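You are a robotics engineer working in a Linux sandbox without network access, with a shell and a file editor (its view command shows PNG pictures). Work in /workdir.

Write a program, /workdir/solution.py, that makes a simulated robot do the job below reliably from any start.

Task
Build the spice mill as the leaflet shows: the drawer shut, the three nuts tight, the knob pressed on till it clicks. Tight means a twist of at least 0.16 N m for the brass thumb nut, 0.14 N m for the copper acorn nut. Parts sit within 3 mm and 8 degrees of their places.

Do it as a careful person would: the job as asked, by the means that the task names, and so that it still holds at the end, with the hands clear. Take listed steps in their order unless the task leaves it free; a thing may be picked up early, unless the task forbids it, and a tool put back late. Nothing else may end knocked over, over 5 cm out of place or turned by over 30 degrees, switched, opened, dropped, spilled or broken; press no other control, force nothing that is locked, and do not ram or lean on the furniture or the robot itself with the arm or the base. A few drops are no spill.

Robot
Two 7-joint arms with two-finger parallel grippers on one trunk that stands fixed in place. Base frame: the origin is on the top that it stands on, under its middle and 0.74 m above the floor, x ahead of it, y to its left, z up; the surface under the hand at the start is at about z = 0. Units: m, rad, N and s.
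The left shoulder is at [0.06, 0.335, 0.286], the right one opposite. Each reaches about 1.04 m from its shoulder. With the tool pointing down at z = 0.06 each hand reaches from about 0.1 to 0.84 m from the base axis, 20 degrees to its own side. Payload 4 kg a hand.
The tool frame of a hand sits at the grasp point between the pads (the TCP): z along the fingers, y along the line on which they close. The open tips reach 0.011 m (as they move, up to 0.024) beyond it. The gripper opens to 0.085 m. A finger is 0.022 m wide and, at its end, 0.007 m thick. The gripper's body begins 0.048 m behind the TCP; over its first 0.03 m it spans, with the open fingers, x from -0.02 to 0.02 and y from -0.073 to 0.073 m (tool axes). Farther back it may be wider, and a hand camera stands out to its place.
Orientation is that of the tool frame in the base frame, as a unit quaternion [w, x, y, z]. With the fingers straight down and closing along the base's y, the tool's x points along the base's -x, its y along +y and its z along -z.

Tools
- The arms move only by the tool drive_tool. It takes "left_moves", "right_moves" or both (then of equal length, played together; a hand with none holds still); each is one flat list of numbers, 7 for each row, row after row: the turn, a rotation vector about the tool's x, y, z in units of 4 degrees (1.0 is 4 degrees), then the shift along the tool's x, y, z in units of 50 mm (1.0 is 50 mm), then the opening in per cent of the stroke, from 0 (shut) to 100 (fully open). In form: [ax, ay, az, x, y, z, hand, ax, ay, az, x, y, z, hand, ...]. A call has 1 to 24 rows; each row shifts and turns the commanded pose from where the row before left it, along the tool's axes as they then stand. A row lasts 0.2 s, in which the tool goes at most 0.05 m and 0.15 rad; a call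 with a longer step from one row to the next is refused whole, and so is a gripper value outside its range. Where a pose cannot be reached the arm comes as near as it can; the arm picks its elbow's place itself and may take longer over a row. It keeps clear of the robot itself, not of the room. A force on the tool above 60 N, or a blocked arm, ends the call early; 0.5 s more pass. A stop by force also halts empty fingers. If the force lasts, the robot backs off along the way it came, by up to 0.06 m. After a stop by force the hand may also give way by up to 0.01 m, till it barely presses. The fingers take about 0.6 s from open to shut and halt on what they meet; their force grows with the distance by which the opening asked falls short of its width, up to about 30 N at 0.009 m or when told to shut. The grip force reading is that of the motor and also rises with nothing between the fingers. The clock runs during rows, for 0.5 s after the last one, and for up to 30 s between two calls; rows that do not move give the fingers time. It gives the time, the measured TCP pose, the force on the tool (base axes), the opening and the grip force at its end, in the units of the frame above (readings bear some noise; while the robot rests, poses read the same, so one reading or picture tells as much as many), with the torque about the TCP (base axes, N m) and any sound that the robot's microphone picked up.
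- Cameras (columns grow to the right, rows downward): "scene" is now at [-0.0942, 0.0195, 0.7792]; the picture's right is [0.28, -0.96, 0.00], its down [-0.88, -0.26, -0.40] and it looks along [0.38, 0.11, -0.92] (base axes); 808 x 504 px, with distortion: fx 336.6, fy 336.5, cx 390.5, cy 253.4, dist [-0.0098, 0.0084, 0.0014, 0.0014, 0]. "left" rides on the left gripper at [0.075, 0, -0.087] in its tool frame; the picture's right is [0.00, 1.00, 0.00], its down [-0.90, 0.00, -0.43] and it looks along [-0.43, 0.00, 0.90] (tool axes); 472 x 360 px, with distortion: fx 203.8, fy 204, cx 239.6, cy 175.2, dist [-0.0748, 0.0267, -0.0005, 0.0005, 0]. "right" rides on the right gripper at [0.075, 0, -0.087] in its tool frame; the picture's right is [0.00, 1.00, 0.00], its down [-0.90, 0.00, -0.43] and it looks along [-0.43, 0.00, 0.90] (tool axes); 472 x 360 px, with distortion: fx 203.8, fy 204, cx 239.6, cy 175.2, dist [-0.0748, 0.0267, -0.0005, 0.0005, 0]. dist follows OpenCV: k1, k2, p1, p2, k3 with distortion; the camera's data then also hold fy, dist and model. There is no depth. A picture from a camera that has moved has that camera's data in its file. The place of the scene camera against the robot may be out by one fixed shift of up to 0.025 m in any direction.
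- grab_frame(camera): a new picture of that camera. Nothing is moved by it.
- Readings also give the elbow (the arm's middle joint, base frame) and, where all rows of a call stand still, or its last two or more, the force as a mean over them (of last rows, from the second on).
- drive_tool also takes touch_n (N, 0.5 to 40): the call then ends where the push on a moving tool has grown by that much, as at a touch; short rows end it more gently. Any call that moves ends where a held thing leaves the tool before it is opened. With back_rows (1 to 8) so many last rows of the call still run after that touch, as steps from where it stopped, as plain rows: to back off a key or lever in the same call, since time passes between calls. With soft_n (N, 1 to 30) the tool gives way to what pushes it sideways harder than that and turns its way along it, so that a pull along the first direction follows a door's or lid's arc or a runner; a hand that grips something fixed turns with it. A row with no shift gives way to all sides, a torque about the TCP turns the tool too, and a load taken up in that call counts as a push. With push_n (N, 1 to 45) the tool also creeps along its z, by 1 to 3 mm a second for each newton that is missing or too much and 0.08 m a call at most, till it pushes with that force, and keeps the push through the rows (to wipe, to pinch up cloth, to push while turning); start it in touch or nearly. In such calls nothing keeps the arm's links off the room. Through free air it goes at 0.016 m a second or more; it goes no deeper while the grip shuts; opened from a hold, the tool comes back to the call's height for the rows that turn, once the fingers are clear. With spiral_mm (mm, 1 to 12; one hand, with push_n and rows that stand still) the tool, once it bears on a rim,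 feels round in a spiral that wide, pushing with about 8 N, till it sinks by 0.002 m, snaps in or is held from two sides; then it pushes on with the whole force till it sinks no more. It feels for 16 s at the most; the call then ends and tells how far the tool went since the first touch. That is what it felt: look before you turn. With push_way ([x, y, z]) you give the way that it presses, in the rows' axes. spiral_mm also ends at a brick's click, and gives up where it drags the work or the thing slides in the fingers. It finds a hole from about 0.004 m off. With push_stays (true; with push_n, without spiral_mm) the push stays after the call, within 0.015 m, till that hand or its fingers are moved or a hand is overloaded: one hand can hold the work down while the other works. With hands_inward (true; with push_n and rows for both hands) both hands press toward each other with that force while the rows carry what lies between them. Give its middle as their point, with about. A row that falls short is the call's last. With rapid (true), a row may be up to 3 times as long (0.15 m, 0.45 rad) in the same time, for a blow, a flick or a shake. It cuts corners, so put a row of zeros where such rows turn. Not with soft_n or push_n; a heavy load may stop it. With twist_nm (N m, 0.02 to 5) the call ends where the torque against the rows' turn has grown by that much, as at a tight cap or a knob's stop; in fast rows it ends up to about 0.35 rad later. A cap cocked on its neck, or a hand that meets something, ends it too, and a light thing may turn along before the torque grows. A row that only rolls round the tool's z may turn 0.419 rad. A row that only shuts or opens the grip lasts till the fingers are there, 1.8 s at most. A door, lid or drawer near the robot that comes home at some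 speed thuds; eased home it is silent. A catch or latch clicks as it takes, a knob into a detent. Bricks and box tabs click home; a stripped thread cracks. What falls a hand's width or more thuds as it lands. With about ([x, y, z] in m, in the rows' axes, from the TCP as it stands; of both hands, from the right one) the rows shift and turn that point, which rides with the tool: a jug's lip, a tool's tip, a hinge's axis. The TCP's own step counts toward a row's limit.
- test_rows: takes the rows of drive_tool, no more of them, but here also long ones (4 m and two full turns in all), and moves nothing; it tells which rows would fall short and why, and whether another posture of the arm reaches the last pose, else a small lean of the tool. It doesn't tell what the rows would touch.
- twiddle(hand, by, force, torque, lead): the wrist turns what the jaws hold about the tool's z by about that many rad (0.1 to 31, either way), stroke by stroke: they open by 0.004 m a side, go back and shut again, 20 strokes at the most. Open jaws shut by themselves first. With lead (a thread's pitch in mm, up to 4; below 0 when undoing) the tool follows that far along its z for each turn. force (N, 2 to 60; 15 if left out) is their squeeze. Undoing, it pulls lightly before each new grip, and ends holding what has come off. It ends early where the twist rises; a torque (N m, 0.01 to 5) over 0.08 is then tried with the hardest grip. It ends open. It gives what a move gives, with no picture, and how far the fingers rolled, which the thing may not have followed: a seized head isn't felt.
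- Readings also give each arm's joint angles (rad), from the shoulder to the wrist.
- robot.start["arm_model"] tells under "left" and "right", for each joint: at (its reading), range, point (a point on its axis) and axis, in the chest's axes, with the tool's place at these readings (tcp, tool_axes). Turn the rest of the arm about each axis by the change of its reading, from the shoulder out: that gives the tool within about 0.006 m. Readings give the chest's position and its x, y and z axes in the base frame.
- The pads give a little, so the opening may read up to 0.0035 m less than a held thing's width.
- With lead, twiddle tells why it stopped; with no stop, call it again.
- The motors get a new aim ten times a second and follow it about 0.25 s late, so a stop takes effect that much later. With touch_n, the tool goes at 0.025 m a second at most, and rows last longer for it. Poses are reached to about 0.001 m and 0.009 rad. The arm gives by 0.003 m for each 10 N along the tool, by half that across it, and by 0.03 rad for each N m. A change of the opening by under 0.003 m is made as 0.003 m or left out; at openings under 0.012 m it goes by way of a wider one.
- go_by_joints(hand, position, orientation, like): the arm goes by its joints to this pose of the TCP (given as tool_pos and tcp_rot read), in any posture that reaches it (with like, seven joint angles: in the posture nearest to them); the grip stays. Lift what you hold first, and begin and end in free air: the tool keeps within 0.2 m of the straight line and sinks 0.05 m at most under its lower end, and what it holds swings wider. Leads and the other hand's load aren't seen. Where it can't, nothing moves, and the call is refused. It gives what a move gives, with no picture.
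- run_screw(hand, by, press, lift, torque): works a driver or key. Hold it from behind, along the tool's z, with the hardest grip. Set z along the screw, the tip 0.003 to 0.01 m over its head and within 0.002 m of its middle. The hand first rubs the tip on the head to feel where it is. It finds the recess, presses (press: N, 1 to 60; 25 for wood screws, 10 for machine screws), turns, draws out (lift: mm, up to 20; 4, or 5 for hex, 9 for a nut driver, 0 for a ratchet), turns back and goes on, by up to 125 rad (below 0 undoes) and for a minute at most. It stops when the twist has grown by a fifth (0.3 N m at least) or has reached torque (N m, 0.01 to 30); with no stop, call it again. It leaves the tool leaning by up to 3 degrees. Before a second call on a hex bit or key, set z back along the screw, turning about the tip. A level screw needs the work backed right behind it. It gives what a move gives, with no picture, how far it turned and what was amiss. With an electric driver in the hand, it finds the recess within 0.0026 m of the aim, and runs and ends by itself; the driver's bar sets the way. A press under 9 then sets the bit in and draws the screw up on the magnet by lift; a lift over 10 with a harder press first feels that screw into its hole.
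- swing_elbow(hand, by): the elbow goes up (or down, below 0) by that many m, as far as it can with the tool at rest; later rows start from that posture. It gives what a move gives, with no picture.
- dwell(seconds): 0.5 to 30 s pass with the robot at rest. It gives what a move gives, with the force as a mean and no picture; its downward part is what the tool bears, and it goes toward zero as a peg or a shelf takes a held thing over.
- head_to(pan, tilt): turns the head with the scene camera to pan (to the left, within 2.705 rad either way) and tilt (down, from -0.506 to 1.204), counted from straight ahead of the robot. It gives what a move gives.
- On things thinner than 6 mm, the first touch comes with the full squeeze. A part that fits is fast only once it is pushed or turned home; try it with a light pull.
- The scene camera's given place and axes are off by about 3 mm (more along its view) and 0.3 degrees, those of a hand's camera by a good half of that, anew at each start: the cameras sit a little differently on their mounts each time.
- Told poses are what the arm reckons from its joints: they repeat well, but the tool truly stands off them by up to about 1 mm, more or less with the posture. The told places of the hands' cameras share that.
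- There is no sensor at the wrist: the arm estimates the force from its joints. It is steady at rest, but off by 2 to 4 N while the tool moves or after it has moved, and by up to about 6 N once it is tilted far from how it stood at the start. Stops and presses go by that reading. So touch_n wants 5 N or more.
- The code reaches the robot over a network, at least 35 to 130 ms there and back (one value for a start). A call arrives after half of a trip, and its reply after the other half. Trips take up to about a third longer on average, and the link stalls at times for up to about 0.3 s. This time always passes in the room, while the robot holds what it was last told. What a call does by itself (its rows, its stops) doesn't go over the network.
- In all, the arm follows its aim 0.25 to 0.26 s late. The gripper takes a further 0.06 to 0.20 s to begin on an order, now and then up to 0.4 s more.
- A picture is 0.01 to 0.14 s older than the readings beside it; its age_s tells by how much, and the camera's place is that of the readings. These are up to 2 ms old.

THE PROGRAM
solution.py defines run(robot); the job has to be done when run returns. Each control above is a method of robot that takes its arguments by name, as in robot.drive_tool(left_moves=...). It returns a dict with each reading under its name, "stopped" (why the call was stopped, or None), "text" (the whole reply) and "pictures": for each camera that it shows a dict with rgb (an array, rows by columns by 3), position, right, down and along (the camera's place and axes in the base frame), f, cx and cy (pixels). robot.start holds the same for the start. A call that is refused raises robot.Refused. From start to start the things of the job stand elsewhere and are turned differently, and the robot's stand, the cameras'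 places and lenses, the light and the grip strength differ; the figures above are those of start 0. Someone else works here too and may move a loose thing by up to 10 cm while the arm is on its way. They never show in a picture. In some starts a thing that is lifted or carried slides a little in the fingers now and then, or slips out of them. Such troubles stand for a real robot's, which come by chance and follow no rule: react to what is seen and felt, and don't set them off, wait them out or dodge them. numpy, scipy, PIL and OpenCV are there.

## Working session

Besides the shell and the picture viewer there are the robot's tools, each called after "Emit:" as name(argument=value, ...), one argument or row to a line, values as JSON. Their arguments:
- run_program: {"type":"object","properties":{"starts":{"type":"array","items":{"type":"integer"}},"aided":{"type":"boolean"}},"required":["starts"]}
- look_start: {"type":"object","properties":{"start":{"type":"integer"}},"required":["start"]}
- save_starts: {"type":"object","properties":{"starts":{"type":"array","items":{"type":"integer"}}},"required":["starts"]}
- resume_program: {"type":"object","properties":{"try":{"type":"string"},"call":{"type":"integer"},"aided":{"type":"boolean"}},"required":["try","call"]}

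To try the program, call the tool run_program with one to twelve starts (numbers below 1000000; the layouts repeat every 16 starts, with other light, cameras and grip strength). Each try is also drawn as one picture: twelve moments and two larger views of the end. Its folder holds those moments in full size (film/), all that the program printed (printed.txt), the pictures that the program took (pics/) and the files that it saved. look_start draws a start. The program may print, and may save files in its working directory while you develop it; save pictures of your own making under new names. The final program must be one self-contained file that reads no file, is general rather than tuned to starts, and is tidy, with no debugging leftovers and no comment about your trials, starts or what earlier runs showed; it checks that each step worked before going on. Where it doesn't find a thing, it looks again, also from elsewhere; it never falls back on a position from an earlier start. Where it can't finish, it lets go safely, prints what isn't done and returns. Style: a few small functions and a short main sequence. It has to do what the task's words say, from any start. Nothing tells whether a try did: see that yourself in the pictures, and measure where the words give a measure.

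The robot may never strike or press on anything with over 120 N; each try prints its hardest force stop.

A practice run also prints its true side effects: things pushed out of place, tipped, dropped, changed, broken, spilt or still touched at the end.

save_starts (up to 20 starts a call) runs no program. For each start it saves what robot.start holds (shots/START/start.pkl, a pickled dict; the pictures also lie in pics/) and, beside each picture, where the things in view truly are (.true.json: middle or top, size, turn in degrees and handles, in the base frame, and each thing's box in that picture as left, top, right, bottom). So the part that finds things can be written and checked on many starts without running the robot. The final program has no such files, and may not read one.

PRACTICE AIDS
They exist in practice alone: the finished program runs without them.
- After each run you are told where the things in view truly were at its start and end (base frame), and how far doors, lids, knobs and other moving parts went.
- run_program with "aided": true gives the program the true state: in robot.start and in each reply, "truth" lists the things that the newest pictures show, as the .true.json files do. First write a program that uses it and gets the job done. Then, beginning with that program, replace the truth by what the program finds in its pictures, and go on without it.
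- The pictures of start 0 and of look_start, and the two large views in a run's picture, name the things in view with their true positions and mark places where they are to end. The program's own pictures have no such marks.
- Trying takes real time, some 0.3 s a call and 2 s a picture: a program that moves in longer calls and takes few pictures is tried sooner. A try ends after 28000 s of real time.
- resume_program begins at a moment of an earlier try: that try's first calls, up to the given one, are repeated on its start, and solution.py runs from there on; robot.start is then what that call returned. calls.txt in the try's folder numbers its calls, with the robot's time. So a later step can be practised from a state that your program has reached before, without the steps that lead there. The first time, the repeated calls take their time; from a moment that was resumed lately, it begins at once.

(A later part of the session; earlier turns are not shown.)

```bash
cd /workdir && cat src/g_job.py
```

```text
# ---------------------------------------------------------------- the steps

DRAWER_OUT, DRAWER_HALF, DRAWER_SHUT = mm(0, [-120, -68, -18], [9.5, 9.5, 8])
DROOP = turn('y', 6)
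TAPS = place(np.r_[[SAME], all_round(60) @ mm(1.6), all_round(36) @ mm(3.2)])
THREAD, FORK = 0.006, 0.027
TWIST, FIRM = {'thumb nut': 0.28, 'acorn nut': 0.25}, 0.2


def straight(kind):
    """A cost that rules out all grips but those along the part's axis."""
    return np.where(norm(place(grips(kind).poses @ shift(z=-1))[:, :2], axis=1) < 0.001, 0, np.inf)


def find_front(bench, box):
    """Looks at both long sides of the box, for the one with the bright label over the dark opening."""
    sides, contrasts = box.pose @ all_round(180), [0.25, 0.25]
    for i, side in enumerate(sides):
        for view in bench.look_at(place(side @ mm(0, -50, 45)), 0.25, turn('z', heading(side) + 90) @ OBLIQUE):
            label, opening = (view.pixels(place(side @ mm(np.arange(-20, 21), -50, z))) for z in (50, 35))
            contrasts[i] = np.median(sample(view.colour[..., 0], label) - sample(view.colour[..., 0], opening))
    box.pose = sides[np.argmax(contrasts)]


def choose_site(bench, box):
    """A pose for the box that both hands reach and where the drawer can go in; and the parts in the way there."""
    sites = np.r_[[box.pose], combos(shift(*np.mgrid[0.3:0.53:0.02, -0.12:0.13:0.02]), all_round(15))]
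    shifted = np.arange(len(sites)) > 0
    cost = 3 * shifted + (norm((place(sites) - (0.41, 0, 0)) / (0.13, 0.11, 1), axis=1)) ** 4 + (heading(inv(box.pose) @ sites) / 150) ** 2
    aside, ahead, _ = place(inv(bench.area) @ sites @ DRAWER_OUT).T
    cost += 99 * ((ahead < -0.55) | (place(sites @ DRAWER_OUT)[:, 0] < 0.25)) + 5 * (ahead > -0.11 * (abs(aside) < 0.28))
    cost += 3 * (place(inv(bench.area) @ sites)[:, 1] > -0.07)
    in_way = {}
    for thing in bench.things:
        if thing is not box:
            points = thing.points[thing.points[:, 2] < 0.1]
            x, y, _ = np.moveaxis(moved(np.float32(inv(sites)), np.float32(points[::len(points) // 600 + 1])), -1, 0)
            lane = ((abs(x) < 0.06) & (abs(y + 0.125) < 0.068)).any(1) & (thing.kind != 'drawer')
            gap = np.maximum(abs(x) - 0.066, abs(y) - 0.057).min(1)
            effort = min(bench.effort(thing), 99) if thing.kind in GRIPS else 99
            leaning = thing.kind == 'spindle' and gap[0] < 0.003
            in_way[thing] = lane | shifted & (leaning | (gap < (0.045 if thing.kind in GRIPS else 0.015)))
            cost += in_way[thing] * (3 + effort / 2) + ~shifted * (gap < 0.06) * effort / 2
    best = cost.argmin()
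    return sites[best], [thing for thing in in_way if in_way[thing][best] and thing.kind in GRIPS]


def stand_box(bench):
    box = bench.the('box')
    find_front(bench, box)
    site, in_way = choose_site(bench, box)
    bench.reserved = [Thing('box', site), Thing('drawer', site @ DRAWER_OUT)]
    for thing in sorted(in_way, key=lambda thing: thing.kind != 'spindle'):
        bench.make_room(thing)
        bench.put_aside(thing)
    if not np.allclose(site, box.pose):
        bench.put_down(bench.fetch(box, [site]), site)
    bench.add_to_mill(box)


def tap_in(bench, hand, goal):
    """Tries the goal and the spots round it till the load goes down. A wide part would tip in the fingers if it were rubbed."""
    for aside in TAPS:
        if bench.lower(hand, shift(*aside) @ goal) < 0.004:
            return True
        hand.rise(0.012)
    return False


def rub_in(bench, hand, goal):
    """Lowers the load, and feels round for the goal if it stands on a rim."""
    if bench.lower(hand, goal) > 0.0035:
        hand.press(8, spiral_mm=4)
        hand.rise(min(goal[2, 3] - (hand.pose @ hand.grip)[2, 3] - 0.002, 0), **GENTLY)
    return (hand.pose @ hand.grip)[2, 3] - goal[2, 3] < 0.004


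def offer(bench, hand, seat, base='box'):
    """Sets the load on its seat."""
    twin, view = bench.carry(hand, bench.the(base).pose @ seat)
    bench.see_mill(view)
    if base == 'crank':
        see_crank(bench, view)
    goal, kind = bench.the(base).pose @ seat, hand.load.kind
    if not (tap_in if kind in ('ring', 'hopper', 'bridge') else rub_in)(bench, hand, goal @ twin):
        raise Trouble(f'the {kind} did not go on')
    bench.offered = [Thing(kind, goal)]


def put_on(bench, thing, seat):
    hand = bench.fetch(thing, [bench.the('box').pose @ seat])
    offer(bench, hand, seat)
    return hand


def count_in(bench):
    """Counts the offered part to the mill, if it has been seen on its seat."""
    for seat, thing in product(bench.offered, bench.loose):
        off = inv(seat.pose) @ thing.pose
        if thing.kind == seat.kind and norm(place(off)) < 0.005 and tilt(off) < 8:
            thing.pose = seat.pose @ turn('z', heading(off))
            bench.add_to_mill(thing)
            return True
    return False


def fit_part(bench, mount, kind, seat):
    """Mounts a part, lets go, and looks whether it sits as it should."""
    if count_in(bench):
        return
    thing = bench.the(kind)
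    if thing not in bench.loose:
        raise Trouble(f'no loose {kind} is to be seen')
    hand = mount(bench, thing, seat)
    bench.let_go(hand)
    view = hand.look()
    bench.see_mill(view)
    thing.pose = bench.offered[0].pose
    if fit(thing, [view], (0.001, 0.001, 0.0015, 0, 0, 0.1 * (kind == 'crank')), frame=thing.pose, others=bench.mill) < 0.26:
        thing.pose = bench.find_on_mill(bench.offered[0]).pose
    if not count_in(bench):
        raise Trouble(f'the {kind} lies askew')


def reach_for(bench, thing, poises, opening, extra=0):
    """Chooses a hand and one of these tool poses in the frame of a fitted thing."""
    cost = bench.costs(thing.pose @ poises, opening, bench.heights(*(bench.mill if opening else []))) + extra
    cost += [[hand.parked] for hand in bench.hands]
    if np.isinf(cost.min()):
        raise Trouble(f'no hand can get at the {thing.kind}')
    hand = bench.hands[cost.argmin() // len(poises)]
    bench.use(hand)
    return hand, poises[cost.argmin() % len(poises)]


def hover(bench, hand, thing, poise):
    """Goes with open fingers to above a pose in the thing's frame, and looks where the mill now is."""
    hand.asked = STROKE
    hand.travel(shift(z=0.06) @ thing.pose @ poise, bench.heights())
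    view = hand.look()
    bench.see_mill(view)
    return view


def insert_drawer(bench):
    box, drawer = bench.the('box'), bench.the('drawer')
    aside, inward, _ = place(inv(box.pose) @ drawer.pose)
    if abs(aside) > 0.01 or not -0.1 < inward < 0 or abs(heading(inv(box.pose) @ drawer.pose)) > 15:
        hand = bench.fetch(drawer, box.pose @ [DRAWER_OUT, DRAWER_HALF])
        look_past_drawer(bench, hand)
        bench.carry(hand, box.pose @ DRAWER_OUT)
        out, half = box.pose @ [DRAWER_OUT, DRAWER_HALF] @ inv(hand.grip)
        hand.drive(out, **GENTLY)
        hand.settle(out)
        if hand.drive(half, **GENTLY):
            hand.drive(out, step=0.005)
            raise Trouble('the drawer did not go in')
        bench.offered = [Thing('drawer', box.pose @ DRAWER_HALF)]
        bench.let_go(hand)
    shut_drawer(bench)
    bench.add_to_mill(drawer)
    bench.reserved = []


def look_past_drawer(bench, hand):
    """Looks at the box from where the drawer in the hand doesn't hide it."""
    box, heights = bench.the('box'), bench.heights(hand.load)
    stands = combos(box.pose, all_round(30), mm(130, 0, 100), DOWN)
    stands = shift(z=hand.headroom(stands, heights)) @ stands
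    turns = heading(inv(stands) @ box.pose @ DRAWER_OUT @ inv(hand.grip))
    hand.travel(stands[np.argmin(bench.costs(stands, hand.width, heights)[hand.index] + abs(turns) / 30)], heights)
    hand.load.pose = hand.pose @ hand.grip
    bench.see_mill(hand.look())


def see_drawer(bench, view):
    """Finds in a picture how far the drawer stands out."""
    shut, drawer = bench.the('box').pose @ DRAWER_SHUT, bench.the('drawer')
    found = [Thing('drawer', pose) for pose in shut @ mm(y=-np.arange(0, 80, 10))]
    ratings = [fit(thing, [view], (0, 0.006, 0, 0.04 * (i > 3), 0, 0), frame=thing.pose, others=set(bench.things) - {drawer})
               for i, thing in enumerate(found)]
    if max(ratings) < 0.15:
        raise Trouble('the drawer is not in the box')
    drawer.pose = shut @ shift(y=(inv(shut) @ found[np.argmax(ratings)].pose)[1, 3])
    return (inv(drawer.pose) @ shut)[1, 3]


def shut_drawer(bench):
    """Pushes on the drawer's knob with shut fingers till a picture shows it shut."""
    box, drawer = bench.the('box'), bench.the('drawer')
    poises = combos(mm(0, -82, 10), turn('x', [0, 20, 40]), turn('z', [90, 270]), DOWN, shift(z=-fingertip(0)))
    hand, poise = reach_for(bench, drawer, poises, 0)
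    fingers = moved(poise, hand_points(0))
    slack = drawer.shape.ends[0, 1] - fingers[abs(fingers[:, 2] - 0.02) < 0.005, 1].max()
    see_drawer(bench, hover(bench, hand, drawer, poise))
    for further in (0.002, 0.004, 0.006):
        hand.open_to(0)
        hand.drive(shift(z=0.06) @ drawer.pose @ poise, drawer.pose @ poise, **GENTLY)
        drawer.pose = box.pose @ DRAWER_SHUT
        hand.drive(drawer.pose @ shift(y=slack + further) @ poise, step=0.003, touch_n=12)
        hand.drive(drawer.pose @ poise, shift(z=0.06) @ drawer.pose @ poise, step=0.015)
        if see_drawer(bench, hover(bench, hand, drawer, poise)) < 0.0015:
            return
    raise Trouble('the drawer does not shut')


def helping(bench, tools, axis, opening):
    """What these poses cost each hand, which must keep clear of the other one as that turns about the upright axis."""
    points, wrists = moved(tools, hand_points(opening)[::3]) - axis, place(tools) - WRIST * tools[:, :3, 2] - axis
    room = norm(points[..., :2], axis=-1) - np.interp(points[..., 2], [-0.01, 0, 0.04, 0.08, 0.09], [0, 0.035, 0.055, 0.085, 0.12])
    clear = [(room.min(1) > 0) & (hand.sign * wrists[:, 1] > 0.06) for hand in bench.hands]
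    return np.where(clear, bench.costs(tools, opening, bench.heights(*(bench.mill if opening else []))), np.inf)


def corners(box):
    """The tool's poses that have the shut fingers just over a corner of the box."""
    spots = mm([50, 50, -50, -50], [40, -40, 40, -40], 90)
    return combos(box, spots, all_round(15), turn('y', [25, 40, 55]), DOWN, all_round(90), shift(z=-fingertip(0)))


def forks(cranks):
    """The tool's poses that have the end of such a crank between the open fingers."""
    return combos(cranks, mm(66), turn('y', 70), DOWN, all_round(180), shift(z=-fingertip(FORK)))


def braces(bench, kind, seat):
    """The ways to hold the box down or, for the acorn nut, the crank still: their costs for each hand, the poses, the opening."""
    box, opening = bench.the('box'), FORK * (kind == 'acorn nut')
    tools = forks(level(bench.the('crank').pose)) if opening else corners(box.pose)
    return helping(bench, tools, place(box.pose @ seat), opening), tools, opening


@contextmanager
def braced(bench, helper, kind, seat):
    """Has the helping hand hold against the twist of a nut."""
    cost, tools, opening = braces(bench, kind, seat)
    if np.isinf(cost[helper.index].min()):
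        raise Trouble(f'the {helper.side} hand cannot hold the mill')
    tool = tools[cost[helper.index].argmin()]
    outside = shift(*-0.06 * unit(tool[:2, 2])) @ tool
    helper.fold(READY)
    helper.asked = opening
    helper.travel(outside, bench.heights())
    helper.drive(tool, step=0.005, touch_n=10)
    if not opening:
        helper.rise(-0.02, **GENTLY)
        helper.press(14, rows=6, push_stays=True)
    try:
        yield
    finally:
        helper.drive(tool, outside, step=0.01)
        bench.park(helper)


def start_nut(bench, nut, seat):
    """Sets a nut on its thread and gives it a first turn."""
    extra = straight(nut.kind) + braces(bench, nut.kind, seat)[0].min(1)[::-1, None] / 2
    hand = bench.fetch(nut, [bench.the('box').pose @ seat], extra)
    offer(bench, hand, shift(z=THREAD) @ seat)
    nut.pose, hand.load = hand.pose @ hand.grip, None
    with braced(bench, bench.other(hand), nut.kind, seat) if nut.kind == 'acorn nut' else nullcontext():
        for _ in range(2):
            hand.screw(seat[2, 3] + 0.032, TWIST[nut.kind])
    return hand


def round_nut(nut):
    """The tool's poses for turning a fitted nut, and the opening that passes over it."""
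    width = grips(nut.kind).widths[0]
    return combos(mm(z=4.5), all_round(15), DOWN, shift(z=-fingertip(width))), width + PLAY


def tighten(bench, seat):
    """Turns the nut that was fitted last down its thread. A twist that comes early or falls short is tried again."""
    nut, turned, twists = bench.mill[-1], 0, [0]
    nut.pose, wanted = bench.the('box').pose @ seat, TWIST[nut.kind]
    poises, opening = round_nut(nut)
    hand, poise = reach_for(bench, nut, poises, opening, braces(bench, nut.kind, seat)[0].min(1)[::-1, None] / 2)
    view = hover(bench, hand, nut, poise)
    if nut.kind == 'acorn nut':
        see_crank(bench, view)
    hand.open_to(opening)
    hand.drive(nut.pose @ poise, **GENTLY)
    with braced(bench, bench.other(hand), nut.kind, seat):
        while min(twists[-2:]) < FIRM and (twists[-1] < wanted or turned < 28):
            if len(twists) > 16:
                raise Trouble(f'the {nut.kind} did not come tight')
            stroke, twist = hand.screw((nut.pose @ poise)[2, 3], wanted)
            turned += stroke
            twists.append(twist)
    bench.let_go(hand)


def see_crank(bench, view):
    """Corrects the crank's turn by a picture, and returns it in degrees from the box's long side."""
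    crank, hub = bench.the('crank'), shift(*place(bench.the('crank').pose))
    for turns in ([SAME], all_round(12)):
        found = [Thing('crank', pose) for pose in hub @ turns @ inv(hub) @ crank.pose]
        for leeway in (0.12, 0.03):
            ratings = [fit(thing, [view], (0, 0, 0, 0, 0, leeway), frame=hub, others=set(bench.things) - {crank}) for thing in found]
        if max(ratings) > 0.2:
            crank.pose = found[np.argmax(ratings)].pose
            return heading(inv(bench.the('box').pose) @ crank.pose)
    raise Trouble('the crank is not to be seen')


def put_on_crank(bench, crank, seat):
    """Turns the crank on the spindle till it drops on the square, and leaves it where a hand can hold it."""
    box, seats = bench.the('box'), seat @ all_round(5)
    cost = helping(bench, forks(box.pose @ seats), place(box.pose @ seat @ mm(z=9.5)), FORK).reshape(2, len(seats), -1).min(2)
    cost -= [[5 * norm(bench.the('acorn nut').middle - helper.shoulder)] for helper in bench.hands]
    seat = seats[(cost + np.roll(cost, 2, 1) + np.roll(cost, -2, 1)).argmin() % len(seats)]
    hand = bench.fetch(crank, box.pose @ seat @ turn('z', [-50, 50]), straight('crank'))
    offer(bench, hand, mm(z=8.5) @ seat @ turn('z', -50))
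    for degrees, wobble in ((50, 0), (50, 0), (-50, 1.2), (-50, 1.2), (50, 1.2), (50, 1.2)):
        rows = np.arange(1, 25)
        way = turn('z', degrees * rows / 24) @ mm(wobble * np.sin(rows * np.pi / 3), wobble * np.sin(rows * np.pi / 4))
        hand.drive(*hand.pose @ hand.grip @ way @ inv(hand.grip), push_n=4)
        if (hand.pose @ hand.grip)[2, 3] < seat[2, 3] + 0.0035:
            break
    else:
        raise Trouble('the crank did not drop on the square')
    hand.drive(hand.pose @ hand.grip @ turn('z', heading(inv(hand.pose @ hand.grip) @ box.pose @ seat)) @ inv(hand.grip), swing=0.06)
    bench.offered = [Thing('crank', box.pose @ seat @ DROOP)]
    return hand


def turn_crank(bench):
    """Turns the crank by its nut till it points along the box, as in the leaflet."""
    nut, crank = bench.the('acorn nut'), bench.the('crank')
    crank.pose, (poises, opening) = level(crank.pose), round_nut(nut)
    hand, poise = reach_for(bench, nut, poises, opening)
    for _ in range(6):
        off = np.clip(see_crank(bench, hover(bench, hand, nut, poise)), -100, 100)
        if abs(off) < 3:
            return
        first, last = nut.pose @ turn('z', [off / 2, -off / 2]) @ poise
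        hand.asked = opening
        hand.drive(shift(z=0.03) @ first)
        hand.drive(first, **GENTLY)
        hand.open_to(0)
        hand.drive(last, swing=0.08)
        crank.pose = crank.pose @ turn('z', -off)
        bench.let_go(hand)
    raise Trouble('the crank does not turn')


def put_on_knob(bench, knob, seat):
    hand = bench.fetch(knob, [bench.the('crank').pose @ seat], straight('knob'))
    offer(bench, hand, mm(z=3) @ seat, 'crank')
    return hand


def press_knob(bench):
    """Presses on the knob with shut fingers, harder and harder, till it clicks."""
    knob = bench.the('knob')
    if not any(hand.clicked for hand in bench.hands):
        hand, poise = reach_for(bench, knob, combos(mm(z=42), all_round(15), DOWN, shift(z=-fingertip(0))), 0)
        hover(bench, hand, knob, poise)
        hand.open_to(0)
        hand.drive(knob.pose @ mm(z=-12) @ poise, **GENTLY)
        for force in (14, 22, 30, 38, 45):
            if not hand.clicked:
                hand.press(force, rows=8)
        hand.rise(0.05, step=0.01)
        if not hand.clicked:
            raise Trouble('the knob does not click')


STEPS = [
    ('table found', Bench.find_bearings),
    ('parts found', Bench.survey),
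    ('box stood ready', stand_box),
    ('drawer in and shut', insert_drawer),
    ('spindle in', fit_part, put_on, 'spindle', mm(z=46)),
    ('burr ring in', fit_part, put_on, 'ring', mm(z=60)),
    ('hopper on', fit_part, put_on, 'hopper', mm(z=75)),
    ('first pillar on', fit_part, put_on, 'pillar', mm(50, 0, 72)),
    ('second pillar on', fit_part, put_on, 'pillar', mm(-50, 0, 72)),
    ('bridge on', fit_part, put_on, 'bridge', mm(z=113)),
    ('first thumb nut on', fit_part, start_nut, 'thumb nut', mm(50, 0, 121)),
    ('first thumb nut tight', tighten, mm(50, 0, 121)),
    ('second thumb nut on', fit_part, start_nut, 'thumb nut', mm(-50, 0, 121)),
    ('second thumb nut tight', tighten, mm(-50, 0, 121)),
    ('crank on', fit_part, put_on_crank, 'crank', mm(z=142.5)),
    ('acorn nut on', fit_part, start_nut, 'acorn nut', mm(z=152)),
    ('acorn nut tight', tighten, mm(z=152)),
    ('crank along the box', turn_crank),
    ('knob on', fit_part, put_on_knob, 'knob', mm(72, 0, 9)),
    ('knob clicked home', press_knob),
    ('crank still along the box', turn_crank),
    ('drawer still shut', shut_drawer),
]


def lay_down(bench, hand):
    """Puts the load on a free spot or, failing that, on whatever is under it."""
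    heights, ways = bench.heights(hand.load), twins(hand.load.kind) @ inv(hand.grip)
    with suppress(Trouble, bench.robot.Refused):
        hand.rise(hand.headroom(hand.pose, heights), step=0.005)
        spots = sorted(bench.free_spots(hand.load), key=lambda spot: bench.costs(spot @ ways, hand.width + PLAY, heights)[hand.index].min())
        for spot in spots[:1]:
            bench.put_down(hand, spot)
    if hand.load:
        hand.rise(-hand.pose[2, 3], **GENTLY)
        bench.let_go(hand)


def free_hands(bench):
    """Draws both hands clear and lays down what they hold."""
    for hand in sorted(bench.hands, key=lambda hand: tilt(hand.pose)):
        if hand.load:
            lay_down(bench, hand)
        elif not hand.parked:
            bench.let_go(hand)
        bench.park(hand)


def attempt(bench, name, step, *arguments):
    """Does a step; after a mishap it looks over the table again and has another go."""
    for again in range(6):
        try:
            if again:
                free_hands(bench)
                bench.survey()
            step(bench, *arguments)
            return True
        except (Trouble, bench.robot.Refused) as trouble:
            print(f'{name}: {trouble}')
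    return False


def run(robot):
    bench = Bench(robot)
    for done, step in enumerate(STEPS):
        if not attempt(bench, *step):
            print('Not done:', ', '.join(name for name, *_ in STEPS[done:]))
            break
    with suppress(Trouble, robot.Refused):
        free_hands(bench)
```

```bash
cd /workdir && cat src/f_bench.py src/e_arms.py
```

```text
# ---------------------------------------------------------------- the bench

GENTLY = {'step': 0.003, 'touch_n': 6}
REGRIP = 5
OBLIQUE = combos(turn('z', [-30, 0, 30]), np.r_[turn('y', [-12, -25]), turn('z', [180]) @ turn('y', 62)])
ASKEW = np.array([SAME, *(way @ mm(z=z) @ turn('x', lean) @ inv(way) for way in all_round(30) for z, lean in ((3, 8), (6, 16), (6, 36)))])


class Bench:
    """The two hands and all that is known about the table. The mill is the box and what is fitted to it."""

    def __init__(self, robot):
        self.robot, self.hands = robot, [Hand(robot, side) for side in ('left', 'right')]
        self.fixed, self.loose, self.mill = [Thing('robot', SAME)], [], []
        self.reserved = []  # room that is kept free on the table
        self.offered = []  # where a part that has been set on the mill, but not yet seen there, should be

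    @property
    def things(self):
        return self.fixed + self.loose + self.mill

    @property
    def area(self):
        return self.the('leaflet').pose

    def the(self, kind):
        for thing in self.things:
            if thing.kind == kind:
                return thing
        raise Trouble(f'no {kind} is to be seen')

    def heights(self, *without):
        return Heights([thing for thing in self.things if thing not in without])

    def other(self, hand):
        return self.hands[1 - hand.index]

    def add_to_mill(self, thing):
        self.loose.remove(thing)
        self.mill.append(thing)
        self.offered = []

    def park(self, hand):
        if not hand.parked:
            with suppress(Trouble):
                hand.travel(hand.tool([hand.home, *READY]), self.heights())
            hand.fold(PARKED)

    def use(self, hand):
        self.park(self.other(hand))
        if hand.parked:
            hand.fold(READY)

    # ------------------------------------------------------------ looking

    def find_bearings(self):
        """Finds the leaflet, which marks the back of the table, and a place of rest for each arm."""
        picture, (pan, dip) = self.robot.start['pictures']['scene'], self.robot.start['head pan, tilt']
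        for aside in (0.5, -0.5, 0, 0):
            if leaflet := find_leaflet(View(picture)):
                self.fixed.append(Thing('leaflet', upright(leaflet.pose)))
                break
            self.robot.head_to(pan=pan + aside, tilt=dip - 0.2)
            picture = self.robot.grab_frame(camera='scene')['pictures']['scene']
        for hand in self.hands:
            hand.home = 0.1
            while (inv(self.area) @ hand.tool([hand.home, *READY]))[1, 3] > 0.03 and hand.home > -0.6:
                hand.home -= 0.05
            hand.rise(0.42 - hand.pose[2, 3])
            hand.fold(PARKED)

    def look_at(self, point, distance, ways=combos(all_round(15), turn('y', [-25, -12, 0, 15, 30]))):
        """Takes a picture of the point, if a hand can get there."""
        heights = self.heights()
        poses = combos(shift(*point), ways, DOWN, shift(*-moved(self.hands[0].mount, np.array([0, 0, distance]))[0]))
        cost = np.array([hand.strain(poses, heights) + hand.parked for hand in self.hands])
        cost += 10 * heights.risk(shift(z=-0.03) @ poses, 1.2 * hand_points(STROKE))
        if np.isinf(cost.min()):
            return []
        hand, pose = self.hands[cost.argmin() // len(poses)], poses[cost.argmin() % len(poses)]
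        self.use(hand)
        hand.asked = STROKE
        with suppress(Trouble):
            hand.travel(pose, heights)
        return [hand.look()]

    def survey(self):
        """Looks over the whole table, more closely if something is missing, and finds every part anew."""
        views, before = [], self.loose
        for across, along in (((-0.36, -0.12, 0.12, 0.36), (-0.36, -0.1)), ((-0.48, -0.24, 0, 0.24, 0.48), (-0.45, -0.25, -0.05))):
            spots = moved(self.area, np.array(list(product(across, along, [0]))))
            for spot in sorted(spots, key=lambda spot: spot[1] / (spot[0] + 0.2)):
                views += self.look_at(spot, 0.33)
            fit(self.the('leaflet'), views, (0.02, 0.02, 0, 0, 0, 0.03), tries=4000)
            search = Search(views, self.fixed, self.area)
            if self.mill:
                self.follow_mill(search.find('box'))
            for thing in self.mill[1:]:
                search.add(thing)
            wanted = Counter([*LOOKS, 'pillar', 'thumb nut']) - Counter(thing.kind for thing in self.mill)
            found = [search.find(kind) for kind in wanted.elements()]
            self.loose = [thing for thing in found if thing]
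            if all(found):
                break
        for thing in self.loose:
            shifted = before and all(norm(thing.middle - old.middle) > 0.004 for old in before)
            if len(LOOKS[thing.kind][1]) > 1 and (shifted or thing.tipped):
                self.inspect(thing)
        for seat in self.offered:
            if sum(thing.kind == seat.kind for thing in self.loose) < wanted[seat.kind]:
                self.loose.append(self.find_on_mill(seat))

    def look_round(self, thing):
        return [view for side in (0, 120, 240) for view in self.look_at(thing.middle, 0.19, turn('z', side) @ OBLIQUE)]

    def inspect(self, thing):
        """Looks closely from three sides at which way up a thing lies."""
        views = self.look_round(thing)
        poses = np.concatenate([resting(thing.kind, degrees, 20) for degrees in LOOKS[thing.kind][1]])
        poses = shift(*thing.middle[:2]) @ poses
        points = moved(poses, thing.shape.points)
        lifts = np.maximum(self.heights(thing).top[cells(points)] - points[..., 2], 0).max(1)
        found = [Thing(thing.kind, pose) for pose in [thing.pose, *poses[lifts > 0], *shift(z=lifts) @ poses]]
        found = sorted(found, key=lambda other: rate(other, views, set(self.things) - {thing}, 400))[-8:]
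        if views:
            thing.pose = max(found, key=lambda other: rate(other, views, set(self.things) - {thing}, 3000)).pose

    def find_on_mill(self, seat):
        """Looks closely from three sides at whether a part sits on its seat or lies askew there."""
        views, ways = self.look_round(seat), mm(y=np.arange(-30, 51, 4)) if seat.kind == 'drawer' else ASKEW
        found, leeway = [Thing(seat.kind, pose) for pose in seat.pose @ ways], (0.002, 0.002, 0.002, 0.05, 0.05, 0.1 * (seat.kind == 'crank'))
        ratings = [fit(thing, views, leeway, others=self.mill) + 0.03 * (thing is found[0]) for thing in found]
        if max(ratings) < 0.18:
            raise Trouble(f'the {seat.kind} is not on the mill')
        return found[np.argmax(ratings)]

    def follow_mill(self, box):
        """Takes over a new pose of the box, which may have been found back to front."""
        if box:
            change = min(box.pose @ all_round(180) @ inv(self.mill[0].pose), key=lambda change: abs(heading(change)))
            for thing in self.mill + self.offered:
                thing.pose = change @ thing.pose

    def fit_mill(self, pose, view):
        """Lays the mill on the picture, from this pose of the box. Returns the rating and the new pose."""
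        for leeway in ((0.008, 0.008, 0, 0, 0, 0.08), (0.002, 0.002, 0.002, 0, 0, 0.02)):
            parts = [Thing(thing.kind, pose @ inv(self.mill[0].pose) @ thing.pose) for thing in self.mill]
            steady = [part for part in parts if part.kind not in ('drawer', 'crank', 'knob')]
            change, rating = align(steady, [view], np.array(leeway), parts + self.loose)
            pose = change @ pose
        return rating, pose

    def see_mill(self, view):
        """Corrects the mill's pose by a picture from close by, with a wider search if it has been pushed."""
        for pushes in ([SAME], combos(mm(*np.mgrid[-24:25:12, -24:25:12]), turn('z', np.arange(-20, 21, 10)))):
            rating, pose = max((self.fit_mill(upright(self.mill[0].pose) @ push, view) for push in pushes), key=lambda found: found[0])
            if rating > 0.22:
                return self.follow_mill(Thing('box', pose))
        raise Trouble('the mill is no longer where it was')

    # ------------------------------------------------------------ planning

    def costs(self, tools, openings, heights):
        """What each of these tool poses costs each hand."""
        cost = np.array([hand.strain(tools, heights) + hand.strain(shift(z=0.07) @ tools, heights) for hand in self.hands]) / 2
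        for opening in np.unique(openings):
            able = np.isfinite(cost).any(0) & (openings == opening)
            sight = moved(tools[able], np.linspace((0.01, 0, 0), place(self.hands[0].mount), 15))
            cost[:, able] += heights.risk(shift(z=0.002) @ tools[able], hand_points(opening)) + 2 * (heights.gap(sight, 2) < 0)
        return cost

    def holds(self, kind, pose, heights):
        """For each hand and grip, the cost and the tool's pose of the best way to hold a part at that pose."""
        tools, count = combos(pose, twins(kind), grips(kind).poses), len(twins(kind))
        cost = self.costs(tools, np.tile(grips(kind).widths, count) + PLAY, heights).reshape(2, count, -1)
        return cost.min(1) + grips(kind).costs / 2, tools[cost.argmin(1) * cost.shape[2] + np.arange(cost.shape[2])]

    def effort(self, thing, *without):
        """What the easiest grip on the thing costs."""
        return self.holds(thing.kind, thing.pose, self.heights(thing, *without))[0].min()

    def free_spots(self, thing):
        """Some roomy places where the thing can lie. One that has tipped over is let go nearly upright, or first on its side."""
        heights = Heights([other for other in self.things if other is not thing] + self.reserved)
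        rests = resting(thing.kind, LOOKS[thing.kind][1][0], 45)
        if thing.tipped:
            rests = shift(z=0.003) @ np.concatenate([resting(thing.kind, lean, 45) for lean in (20 if 'nut' in thing.kind else 10, 85)])
        poses = combos(self.area, shift(*np.mgrid[-0.45:0.46:0.025, -0.5:-0.08:0.025]), rests)
        middles, points = moved(poses, thing.shape.middle[None])[:, 0], moved(poses, thing.shape.points[::20])
        cost = norm(middles - (0.4, 0, 0), axis=1) + 0.3 * (heights.gap(points, 4) < 0) + 9 * (heights.gap(points, 3) < 0)
        spots = []
        while len(spots) < (48 if thing.tipped else 12) and cost.min() < 9:
            spots.append(poses[cost.argmin()])
            cost[(norm(middles - middles[cost.argmin()], axis=1) < 0.12) & np.isclose(poses, spots[-1])[:, :3, :3].all((1, 2))] = 9
        return spots

    def fetch(self, thing, goals, extra=0):
        """Takes the thing in a grip that suits the goals; sets it down in between if that is better. Returns the hand."""
        for _ in range(4):
            self.make_room(thing)
            heights = self.heights(thing)
            start, tools = self.holds(thing.kind, thing.pose, heights)
            end = np.mean([self.holds(thing.kind, goal, heights)[0] for goal in goals], 0) + extra
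            cost, stop = start + end, None
            for spot in self.free_spots(thing) if cost.min() > end.min() + REGRIP else []:
                between = self.holds(thing.kind, spot, heights)[0]
                detour = start + between + REGRIP + min((between + end).min(), 30)
                if detour.min() < cost.min():
                    cost, stop = detour, spot
            hand = self.pick(thing, cost, tools)
            if stop is None:
                return hand
            self.put_down(hand, stop)
        raise Trouble(f'no grip on the {thing.kind} suits its seat')

    def make_room(self, thing):
        """Puts a neighbour aside if that leaves no good grip on the thing."""
        effort = self.effort(thing)
        near = [other for other in self.loose if other is not thing and other.kind not in ('box', 'board') and effort > REGRIP
                and norm(other.middle - thing.middle) < other.shape.radius + thing.shape.radius + 0.04]
        efforts = [self.effort(thing, other) + self.effort(other) + REGRIP for other in near]
        if min(efforts, default=np.inf) < effort:
            self.put_aside(near[np.argmin(efforts)])

    def put_aside(self, thing):
        heights = self.heights(thing)
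        start, tools = self.holds(thing.kind, thing.pose, heights)
        cost, spot = min(((start + self.holds(thing.kind, spot, heights)[0], spot) for spot in self.free_spots(thing)), key=lambda way: way[0].min())
        self.put_down(self.pick(thing, cost, tools), spot)

    # ------------------------------------------------------------ handling

    def pick(self, thing, cost, tools):
        """Takes the thing in the cheapest of these ways. Returns the hand."""
        if np.isinf(cost.min()):
            raise Trouble(f'the {thing.kind} cannot be gripped where it lies')
        best = np.unravel_index(cost.argmin(), cost.shape)
        hand, grip, heights, width = self.hands[best[0]], inv(thing.pose) @ tools[best], self.heights(), grips(thing.kind).widths[best[1]]
        self.use(hand)
        hand.open_to(STROKE)
        above, turning = hand.headroom(tools[best], heights), 0 if thing.shape.round and tilt(thing.pose) < 10 else 0.08
        for height in (above + 0.05, above):
            hand.travel(shift(z=height) @ thing.pose @ grip, heights)
            if fit(thing, [hand.look()], (0.005, 0.005, 0, 0, 0, turning), others=self.things) < 0.15:
                raise Trouble(f'the {thing.kind} is no longer where it was')
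        hand.asked = min(width + PLAY, STROKE)
        hand.drive(shift(z=above) @ thing.pose @ grip)
        hand.drive(thing.pose @ grip, step=0.005, touch_n=8)
        if norm(place(hand.pose) - place(thing.pose @ grip)) > 0.004:
            raise Trouble(f'the fingers met something on their way to the {thing.kind}')
        hand.settle(thing.pose @ grip)
        hand.open_to(0)
        if abs(hand.opening - width) > 0.004:
            raise Trouble(f'the fingers did not close on the {thing.kind}')
        hand.load, hand.grip, hand.width = thing, inv(grip), width
        hand.grip[[0, 2], 3] = (inv(hand.pose) @ thing.pose)[[0, 2], 3]
        hand.rise(0.02, step=0.007)
        return hand

    def carry(self, hand, goal):
        """Brings the load to just above the goal and sees how it sits in the fingers. Returns its turn and the picture."""
        thing, heights = hand.load, self.heights(hand.load)
        tools = goal @ twins(thing.kind) @ inv(hand.grip)
        cost = [self.costs(shift(z=lift) @ tools, hand.width + PLAY, heights)[hand.index] + 2000 * lift for lift in (0, 0.006)]
        if np.isinf(np.min(cost)):
            raise Trouble(f'the {thing.kind} cannot be set down as it is held')
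        best = np.argmin(cost) % len(tools)
        hand.travel(shift(z=hand.headroom(tools[best], heights)) @ tools[best], heights)
        view = hand.look()
        thing.pose = hand.pose @ hand.grip
        across = hand.pose[:3, 1]
        frame = shift(*place(hand.pose @ shift(z=0.017))) @ turn('z', np.degrees(np.arctan2(-across[0], across[1])))
< truncated lines 273-276 >
...ear thing seem smaller, so farther
        return twins(thing.kind)[best], view

    def lower(self, hand, goal):
        """Lowers the load from straight above till it bears. Returns how far above the goal it then is."""
        tool = goal @ inv(hand.grip)
        hand.settle(shift(z=hand.pose[2, 3] - tool[2, 3] - 0.008) @ tool)
        hand.drive(shift(z=-0.002) @ tool, **GENTLY)
        return hand.pose[2, 3] - tool[2, 3]

    def let_go(self, hand):
        """Opens the fingers a little and draws them away upward."""
        if hand.load:
            hand.load.pose, hand.load = hand.pose @ hand.grip, None
        hand.open_to(hand.opening + PLAY)
        hand.rise(hand.headroom(hand.pose, self.heights()), step=0.01)
        hand.open_to(STROKE)

    def put_down(self, hand, spot):
        thing, self.offered = hand.load, []
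        if self.lower(hand, spot @ self.carry(hand, spot)[0]) > 0.007:
            raise Trouble(f'the {thing.kind} met something as it was set down')
        self.let_go(hand)
        thing.pose = upright(spot) if tilt(spot) < 25 else spot
        fit(thing, [hand.look()], (0.008, 0.008, 0, 0, 0, 0.1), others=self.things)
        if tilt(spot) > 5 and thing.kind != 'spindle':
            self.inspect(thing)


# ---------------------------------------------------------------- arms

STROKE, PLAY, WIND = 0.0853, 0.011, 1.8
UPPER_ARM, FOREARM, WRIST = 0.4208, 0.3143, 0.3095
READY, PARKED = (0.25, 1.42, 0, 1.47, 0), (-0.2, 0.9, 0, 1.5, 0)
MARGINS = np.array([0.002, 0.004, 0.008, 0.016, 0.06])
CELL = 0.002


def fingertip(opening):
    """How far the fingertips reach beyond the TCP."""
    return np.interp(opening, [0, 0.017, 0.03, 0.043, 0.06, 0.072, STROKE], [0.0241, 0.0245, 0.0238, 0.0223, 0.0192, 0.016, 0.011])


def hand_solids(opening):
    """The two fingers, the palm, the body and the cameras, in the tool's frame."""
    half, tip = 500 * opening, 1000 * fingertip(opening)
    sections = [(19.5, 4, 68, -78), (17, half - 1, half + 31, tip - 49), (19.5, half + 1, half + 17, tip - 41),
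                (11, half, half + 17, tip - 38), (11, half, half + 14, tip - 20), (11, half, half + 7.5, tip - 10), (11, half, half + 7.5, tip)]
    finger = np.array([[(x, outer, z), (-x, outer, z), (-x, inner, z), (x, inner, z)] for x, inner, outer, z in sections]) / 1000
    return [finger, finger * (-1, -1, 1), loft(CORNERS, [(20, 27, -78), (20, 27, -56), (11, 27, -48), (0, 0, -48)]),
            block(76, 84, -150, -76), block(48, 46, -118, -74, x=78), block(60, 100, -190, -130, x=60)]


@lru_cache(None)
def hand_points(opening):
    return np.float32(np.concatenate([surface(quads(grid), 0.007 if i < 2 else 0.01) for i, grid in enumerate(hand_solids(opening))]))


# Where a part may be gripped, how wide it is there, and how far the fingertips go past that spot; the best place first.
GRIPS = {
    'box': [(combos(all_round(180), mm(0, 37, 67), all_round(180)), 33.5, 8)],
    'drawer': [(mm(0, -13, 23) @ turn('z', [90, 270]), 56.1, 11)],
    'spindle': [(mm(z=[62, 48, 78, 90]), 9.5, 5), (mm(z=12), 29.5, 7)],
    'ring': [(mm(z=19), 49.3, 5), (mm(z=13), 49.3, 4)],
    'hopper': [(mm(z=33), 71, 8), (mm(z=3), 54.5, 5)],
    'pillar': [(mm(z=29), 16.3, 12)],
    'bridge': [(mm(z=4), 20.5, 5)],
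    'thumb nut': [(mm(z=9), 22.5, 5)],
    'crank': [(mm(z=6) @ all_round(180), 18, 3.5), (combos(mm([30, 48], 0, 5), all_round(180)), 12, 3)],
    'acorn nut': [(mm(z=8), 20.5, 5)],
    'knob': [(mm(z=20), 28.8, 10)],
}
Grips = namedtuple('Grips', 'poses widths costs')


@lru_cache(None)
def grips(kind):
    """The tool's poses on a part, at all slants that keep the hand itself off the part."""
    part, found = KDTree(SHAPES[kind].points), []
    for rank, (spots, width, depth) in enumerate(GRIPS[kind]):
        body, tip = hand_points(width / 1000 + PLAY), fingertip(width / 1000)
        if kind == 'box':  # one finger goes into its hole, which the shape lacks
            body = body[body[:, 2] < tip - 0.02]
        for spot, slant, shallow in product(spots.reshape(-1, 4, 4), range(-150, 151, 15), (0, 1, -1)):
            pose = spot @ turn('y', slant) @ DOWN @ mm(6 * shallow * np.sign(slant), 0, depth * (1 - 0.3 * abs(shallow))) @ shift(z=-tip)
            if part.query(moved(pose, body), distance_upper_bound=0.01)[0].min() > 0.0035:
                found.append((pose, width / 1000, 2 * rank + (0, 0.7, 2)[shallow] + abs(slant) / 45))
    return Grips(*map(np.array, zip(*found)))


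def twins(kind):
    """The turns that leave a part as it was."""
    ends = [SAME, mm(z=41) @ DOWN] if kind == 'pillar' else SAME
    return combos(all_round(15 if SHAPES[kind].round else 180 if kind == 'bridge' else 360), ends)


def cells(points):
    """The rows and columns of the height map under the points."""
    return np.clip(np.int32((points[..., 0] + 0.3) / CELL), 0, 749), np.clip(np.int32((points[..., 1] + 1) / CELL), 0, 999)


class Heights:
    """A map of how high everything stands, grown by each of the margins; and the wall behind the leaflet."""

    def __init__(self, things):
        top, self.wall = np.full((750, 1000), -1, np.float32), np.array([0, 0, 0, -9])
        for thing in things:
            points = thing.points
            np.maximum.at(top, cells(points), points[:, 2])
            if thing.kind == 'leaflet':
                self.wall = inv(thing.pose @ shift(y=0.21))[1]
        self.top, self.grown = top, []
        for margin in MARGINS:
            size = 2 * round(margin / CELL) + 1
            kind = cv2.MORPH_ELLIPSE if 3 < size < 20 else cv2.MORPH_RECT
            self.grown.append(cv2.dilate(top, cv2.getStructuringElement(kind, (size, size))) + margin)

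    def gap(self, points, grade):
        """For each set of points, how far it could sink and still keep that margin."""
        return (points[..., 2] - self.grown[grade][cells(points)]).min(-1)

    def room(self, points):
        """For each set of points, how far it is from the wall."""
        return -(points @ self.wall[:3] + self.wall[3]).max(-1)

    def risk(self, poses, points):
        """A cost for the points at each of the poses: 0 if well clear, infinite if they touch."""
        points = moved(np.float32(poses), points)
        risk = np.select([self.gap(points, grade) < 0 for grade in range(4)], [np.inf, 3, 1, 0.3], 0)
        return np.where((points[..., 2].min(-1) < 0.001) | (self.room(points) < 0.02), np.inf, risk)


class Hand:
    """An arm with its gripper and camera. Its joints are reckoned with the elbow straight up."""

    def __init__(self, robot, side):
        self.robot, self.side, self.reading = robot, side, robot.start
        self.index, self.sign = (0, 1) if side == 'left' else (1, -1)
        self.shoulder = np.array([0.06, 0.33 * self.sign, 0.286])
        self.mount = camera_mount(robot.start['pictures'][side])
        self.asked, self.parked, self.home = STROKE, False, 0.0
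        self.load, self.grip, self.width = None, SAME, 0.0
        self.clicked = False

    @property
    def pose(self):
        pose = shift(*self.reading[self.side + '_tool_pos'])
        pose[:3, :3] = Rotation.from_quat(np.roll(self.reading[self.side + '_tcp_rot'], -1)).as_matrix()
        return pose

    @property
    def opening(self):
        return self.reading[self.side + '_opening']

    @property
    def roll(self):
        return self.sign * self.reading[self.side + '_joint angles'][6]

    def joints(self, tools):
        x, y, z = (place(tools) - WRIST * tools[..., :3, 2] - self.shoulder).T
        swing, out = np.arctan2(y, x), np.hypot(x, y)
        bend = np.arccos(np.clip((out ** 2 + z ** 2 - UPPER_ARM ** 2 - FOREARM ** 2) / (2 * UPPER_ARM * FOREARM), -1, 1))
        lean = np.arctan2(out, z) - np.arctan2(FOREARM * np.sin(bend), UPPER_ARM + FOREARM * np.cos(bend))
        wrist = turn('y', -np.degrees(lean + bend)) @ turn('z', -np.degrees(swing)) @ tools
        return np.stack([swing * self.sign, lean, bend, np.arctan2(wrist[..., 1, 2], wrist[..., 0, 2]),
                         np.radians(tilt(wrist)), np.arctan2(-wrist[..., 2, 1], wrist[..., 2, 0])], -1)

    def tool(self, joints):
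        swing, lean, bend, twist, nod, roll = np.degrees(joints).T
        return (shift(*self.shoulder) @ turn('z', swing * self.sign) @ turn('y', lean) @ shift(z=UPPER_ARM) @ turn('y', bend)
                @ shift(z=FOREARM) @ turn('z', twist) @ turn('y', nod) @ shift(z=WRIST) @ turn('z', roll + 180))

    def strain(self, tools, heights):
        """A cost for each tool pose: infinite where the arm can't take it or would touch something."""
        swing, lean, bend, twist, nod, roll = self.joints(tools).T
        wrist = place(tools) - WRIST * tools[:, :3, 2]
        elbow = self.shoulder + UPPER_ARM * np.c_[np.sin(lean) * np.cos(swing), np.sin(lean) * np.sin(swing) * self.sign, np.cos(lean)]
        links = np.r_[np.linspace(wrist + 0.15 * tools[:, :3, 2], wrist, 4), np.linspace(wrist, elbow, 6)].swapaxes(0, 1)
        able = ((bend > 0.3) & (bend < 2.45) & (lean > 0.05) & (abs(swing) < 1.9) & (abs(twist) < 2.2) & (nod > 0.15) & (nod < 1.95)
                & (abs(roll) < 2.75) & (heights.gap(links, 4) > 0) & (heights.room(links) > 0.06) & (wrist[:, 2] > 0.07))
        slant = (180 - tilt(tools)) / 45
        cost = (roll / 2.6) ** 4 + (twist / 1.8) ** 2 + ((bend - 1.45) / 1.05) ** 6 + slant ** 2 + slant
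        return np.where(able, cost, np.inf)

    def call(self, name, **arguments):
        self.reading = getattr(self.robot, name)(**arguments)
        self.clicked |= 'heard: snap' in self.reading['text']
        if self.load and self.opening < self.width - 0.006:
            kind, self.load = self.load.kind, None
            raise Trouble(f'the {kind} slipped out of the fingers')
        return self.reading['stopped']

    def drive(self, *poses, step=0.04, swing=0.13, **options):
        """Goes straight from pose to pose. Returns why it was stopped, if it was."""
        rows, now = [], self.pose
        for pose in poses:
            spin, way = rotvec(inv(now) @ pose), place(pose) - place(now)
            count = int(max(norm(way) / step, norm(spin) / swing)) + 1
            for i in range(count):
                axes = now[:3, :3] @ Rotation.from_rotvec(spin * i / count).as_matrix()
                rows.append([*np.degrees(spin) / 4 / count, *way @ axes / 0.05 / count, 100 * self.asked / STROKE])
            now = pose
        for first in range(0, len(rows), 24):
            if self.call('drive_tool', **{self.side + '_moves': np.ravel(rows[first:first + 24]).tolist()}, **options):
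                break
        return self.reading['stopped']

    def rise(self, height, **options):
        return self.drive(shift(z=height) @ self.pose, **options)

    def press(self, force, rows=2, **options):
        """Pushes straight down."""
        self.drive(*[self.pose] * rows, push_n=force, push_way=(-self.pose[2, :3]).tolist(), **options)

    def open_to(self, opening):
        self.asked = min(opening, STROKE)
        self.drive(self.pose)

    def screw(self, height, torque):
        """Gives a nut one stroke and goes back, open, to that height. Returns the turn and the twist that ended it, if any."""
        stopped = str(self.call('twiddle', hand=self.side, by=max(WIND - self.roll, 0.2), lead=1.0, torque=torque))
        turned, slipped = self.reading['fingers rolled'], re.search(r'at about ([\d.]+) N m', stopped)
        self.asked = self.opening
        if not 0.026 < self.opening < 0.04:
            raise Trouble('the fingers lost the nut')
        self.drive(*self.pose @ turn('z', np.degrees(-WIND - self.roll) * np.array([0.5, 1])), swing=0.3)
        self.raise_elbow()
        self.settle(shift(z=height) @ upright(self.pose @ DOWN) @ DOWN)
        return turned, torque if 'rose to the torque' in stopped else float(slipped[1]) if slipped else 0

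    def raise_elbow(self):
        if abs(self.reading[self.side + '_joint angles'][2]) > 0.7:
            with suppress(self.robot.Refused):
                self.call('swing_elbow', hand=self.side, by=0.3)

    def settle(self, pose):
        """Takes out what a move has left over."""
        for _ in range(4):
            if norm(place(pose) - place(self.pose)) > 0.0006:
                self.drive(shift(*0.25 * (place(self.pose) - place(pose))) @ pose)

    def headroom(self, poses, heights):
        """How much higher than these poses the hand and its load are clear of everything."""
        load = moved(self.grip, self.load.shape.points) if self.load else np.zeros((0, 3))
        points = moved(poses, np.r_[hand_points(round(self.opening, 3)), load])
        return np.clip(np.maximum(-heights.gap(points, 3), 0.02 - points[..., 2].min(-1)), 0, 0.3)

    def ways(self, goal, heights):
        """Paths to the goal, from a wide swing to a straight line, each lifted as far as is needed."""
        ends = self.joints(np.array([self.pose, goal]))
        ends[0, 5] = np.unwrap([self.roll, ends[0, 5]])[1]
        swing = self.tool(np.linspace(*ends, 3 + int(abs((ends[1] - ends[0]) * (30, 30, 15, 8, 8, 6)).max())))
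        line = np.linspace(place(self.pose), place(goal), len(swing))
        for bow in (1, 0.5, 0):
            way = swing.copy()
            way[:, :3, 3] = line + (place(swing) - line) * (bow, bow, 0)
            high = way[:, 2, 3] + self.headroom(way, heights)
            high = np.minimum(np.maximum.accumulate(high), np.maximum.accumulate(high[::-1])[::-1])
            way[:, 2, 3] = [high[max(i - 2, 0):i + 3].max() for i in range(len(way))]
            yield way

    def travel(self, goal, heights):
        """Takes the hand and its load over everything to the goal."""
        way = min(self.ways(goal, heights), key=lambda way: np.minimum(self.strain(way, heights), 30).mean() + 20 * way[:, 2, 3].mean()
                  + 30 * (heights.room(moved(way, hand_points(STROKE))) < 0.02).mean())
        for stretch in (way[:1], way[1:]):
            if self.drive(*stretch) or norm(place(stretch[-1]) - place(self.pose)) > 0.03:
                raise Trouble(f'the {self.side} arm was held up on its way')
            self.raise_elbow()
        if self.drive(goal, step=0.025):
            raise Trouble(f'the {self.side} hand met something on its way down')

    def fold(self, posture):
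        pose = self.tool([self.home, *posture])
        self.call('go_by_joints', hand=self.side, position=place(pose).tolist(), like=[-self.home, posture[0], 0, *posture[1:]],
                  orientation=np.roll(Rotation.from_matrix(pose[:3, :3]).as_quat(), 1).tolist())
        self.parked = posture is PARKED

    def look(self):
        picture = self.robot.grab_frame(camera=self.side)['pictures'][self.side]
        view = View(picture)
        view.pose = self.pose @ self.mount
        for grid in hand_solids(self.opening)[:4]:
            view.free &= view.clear_of(moved(self.pose, quads(grid)))
        return view
```

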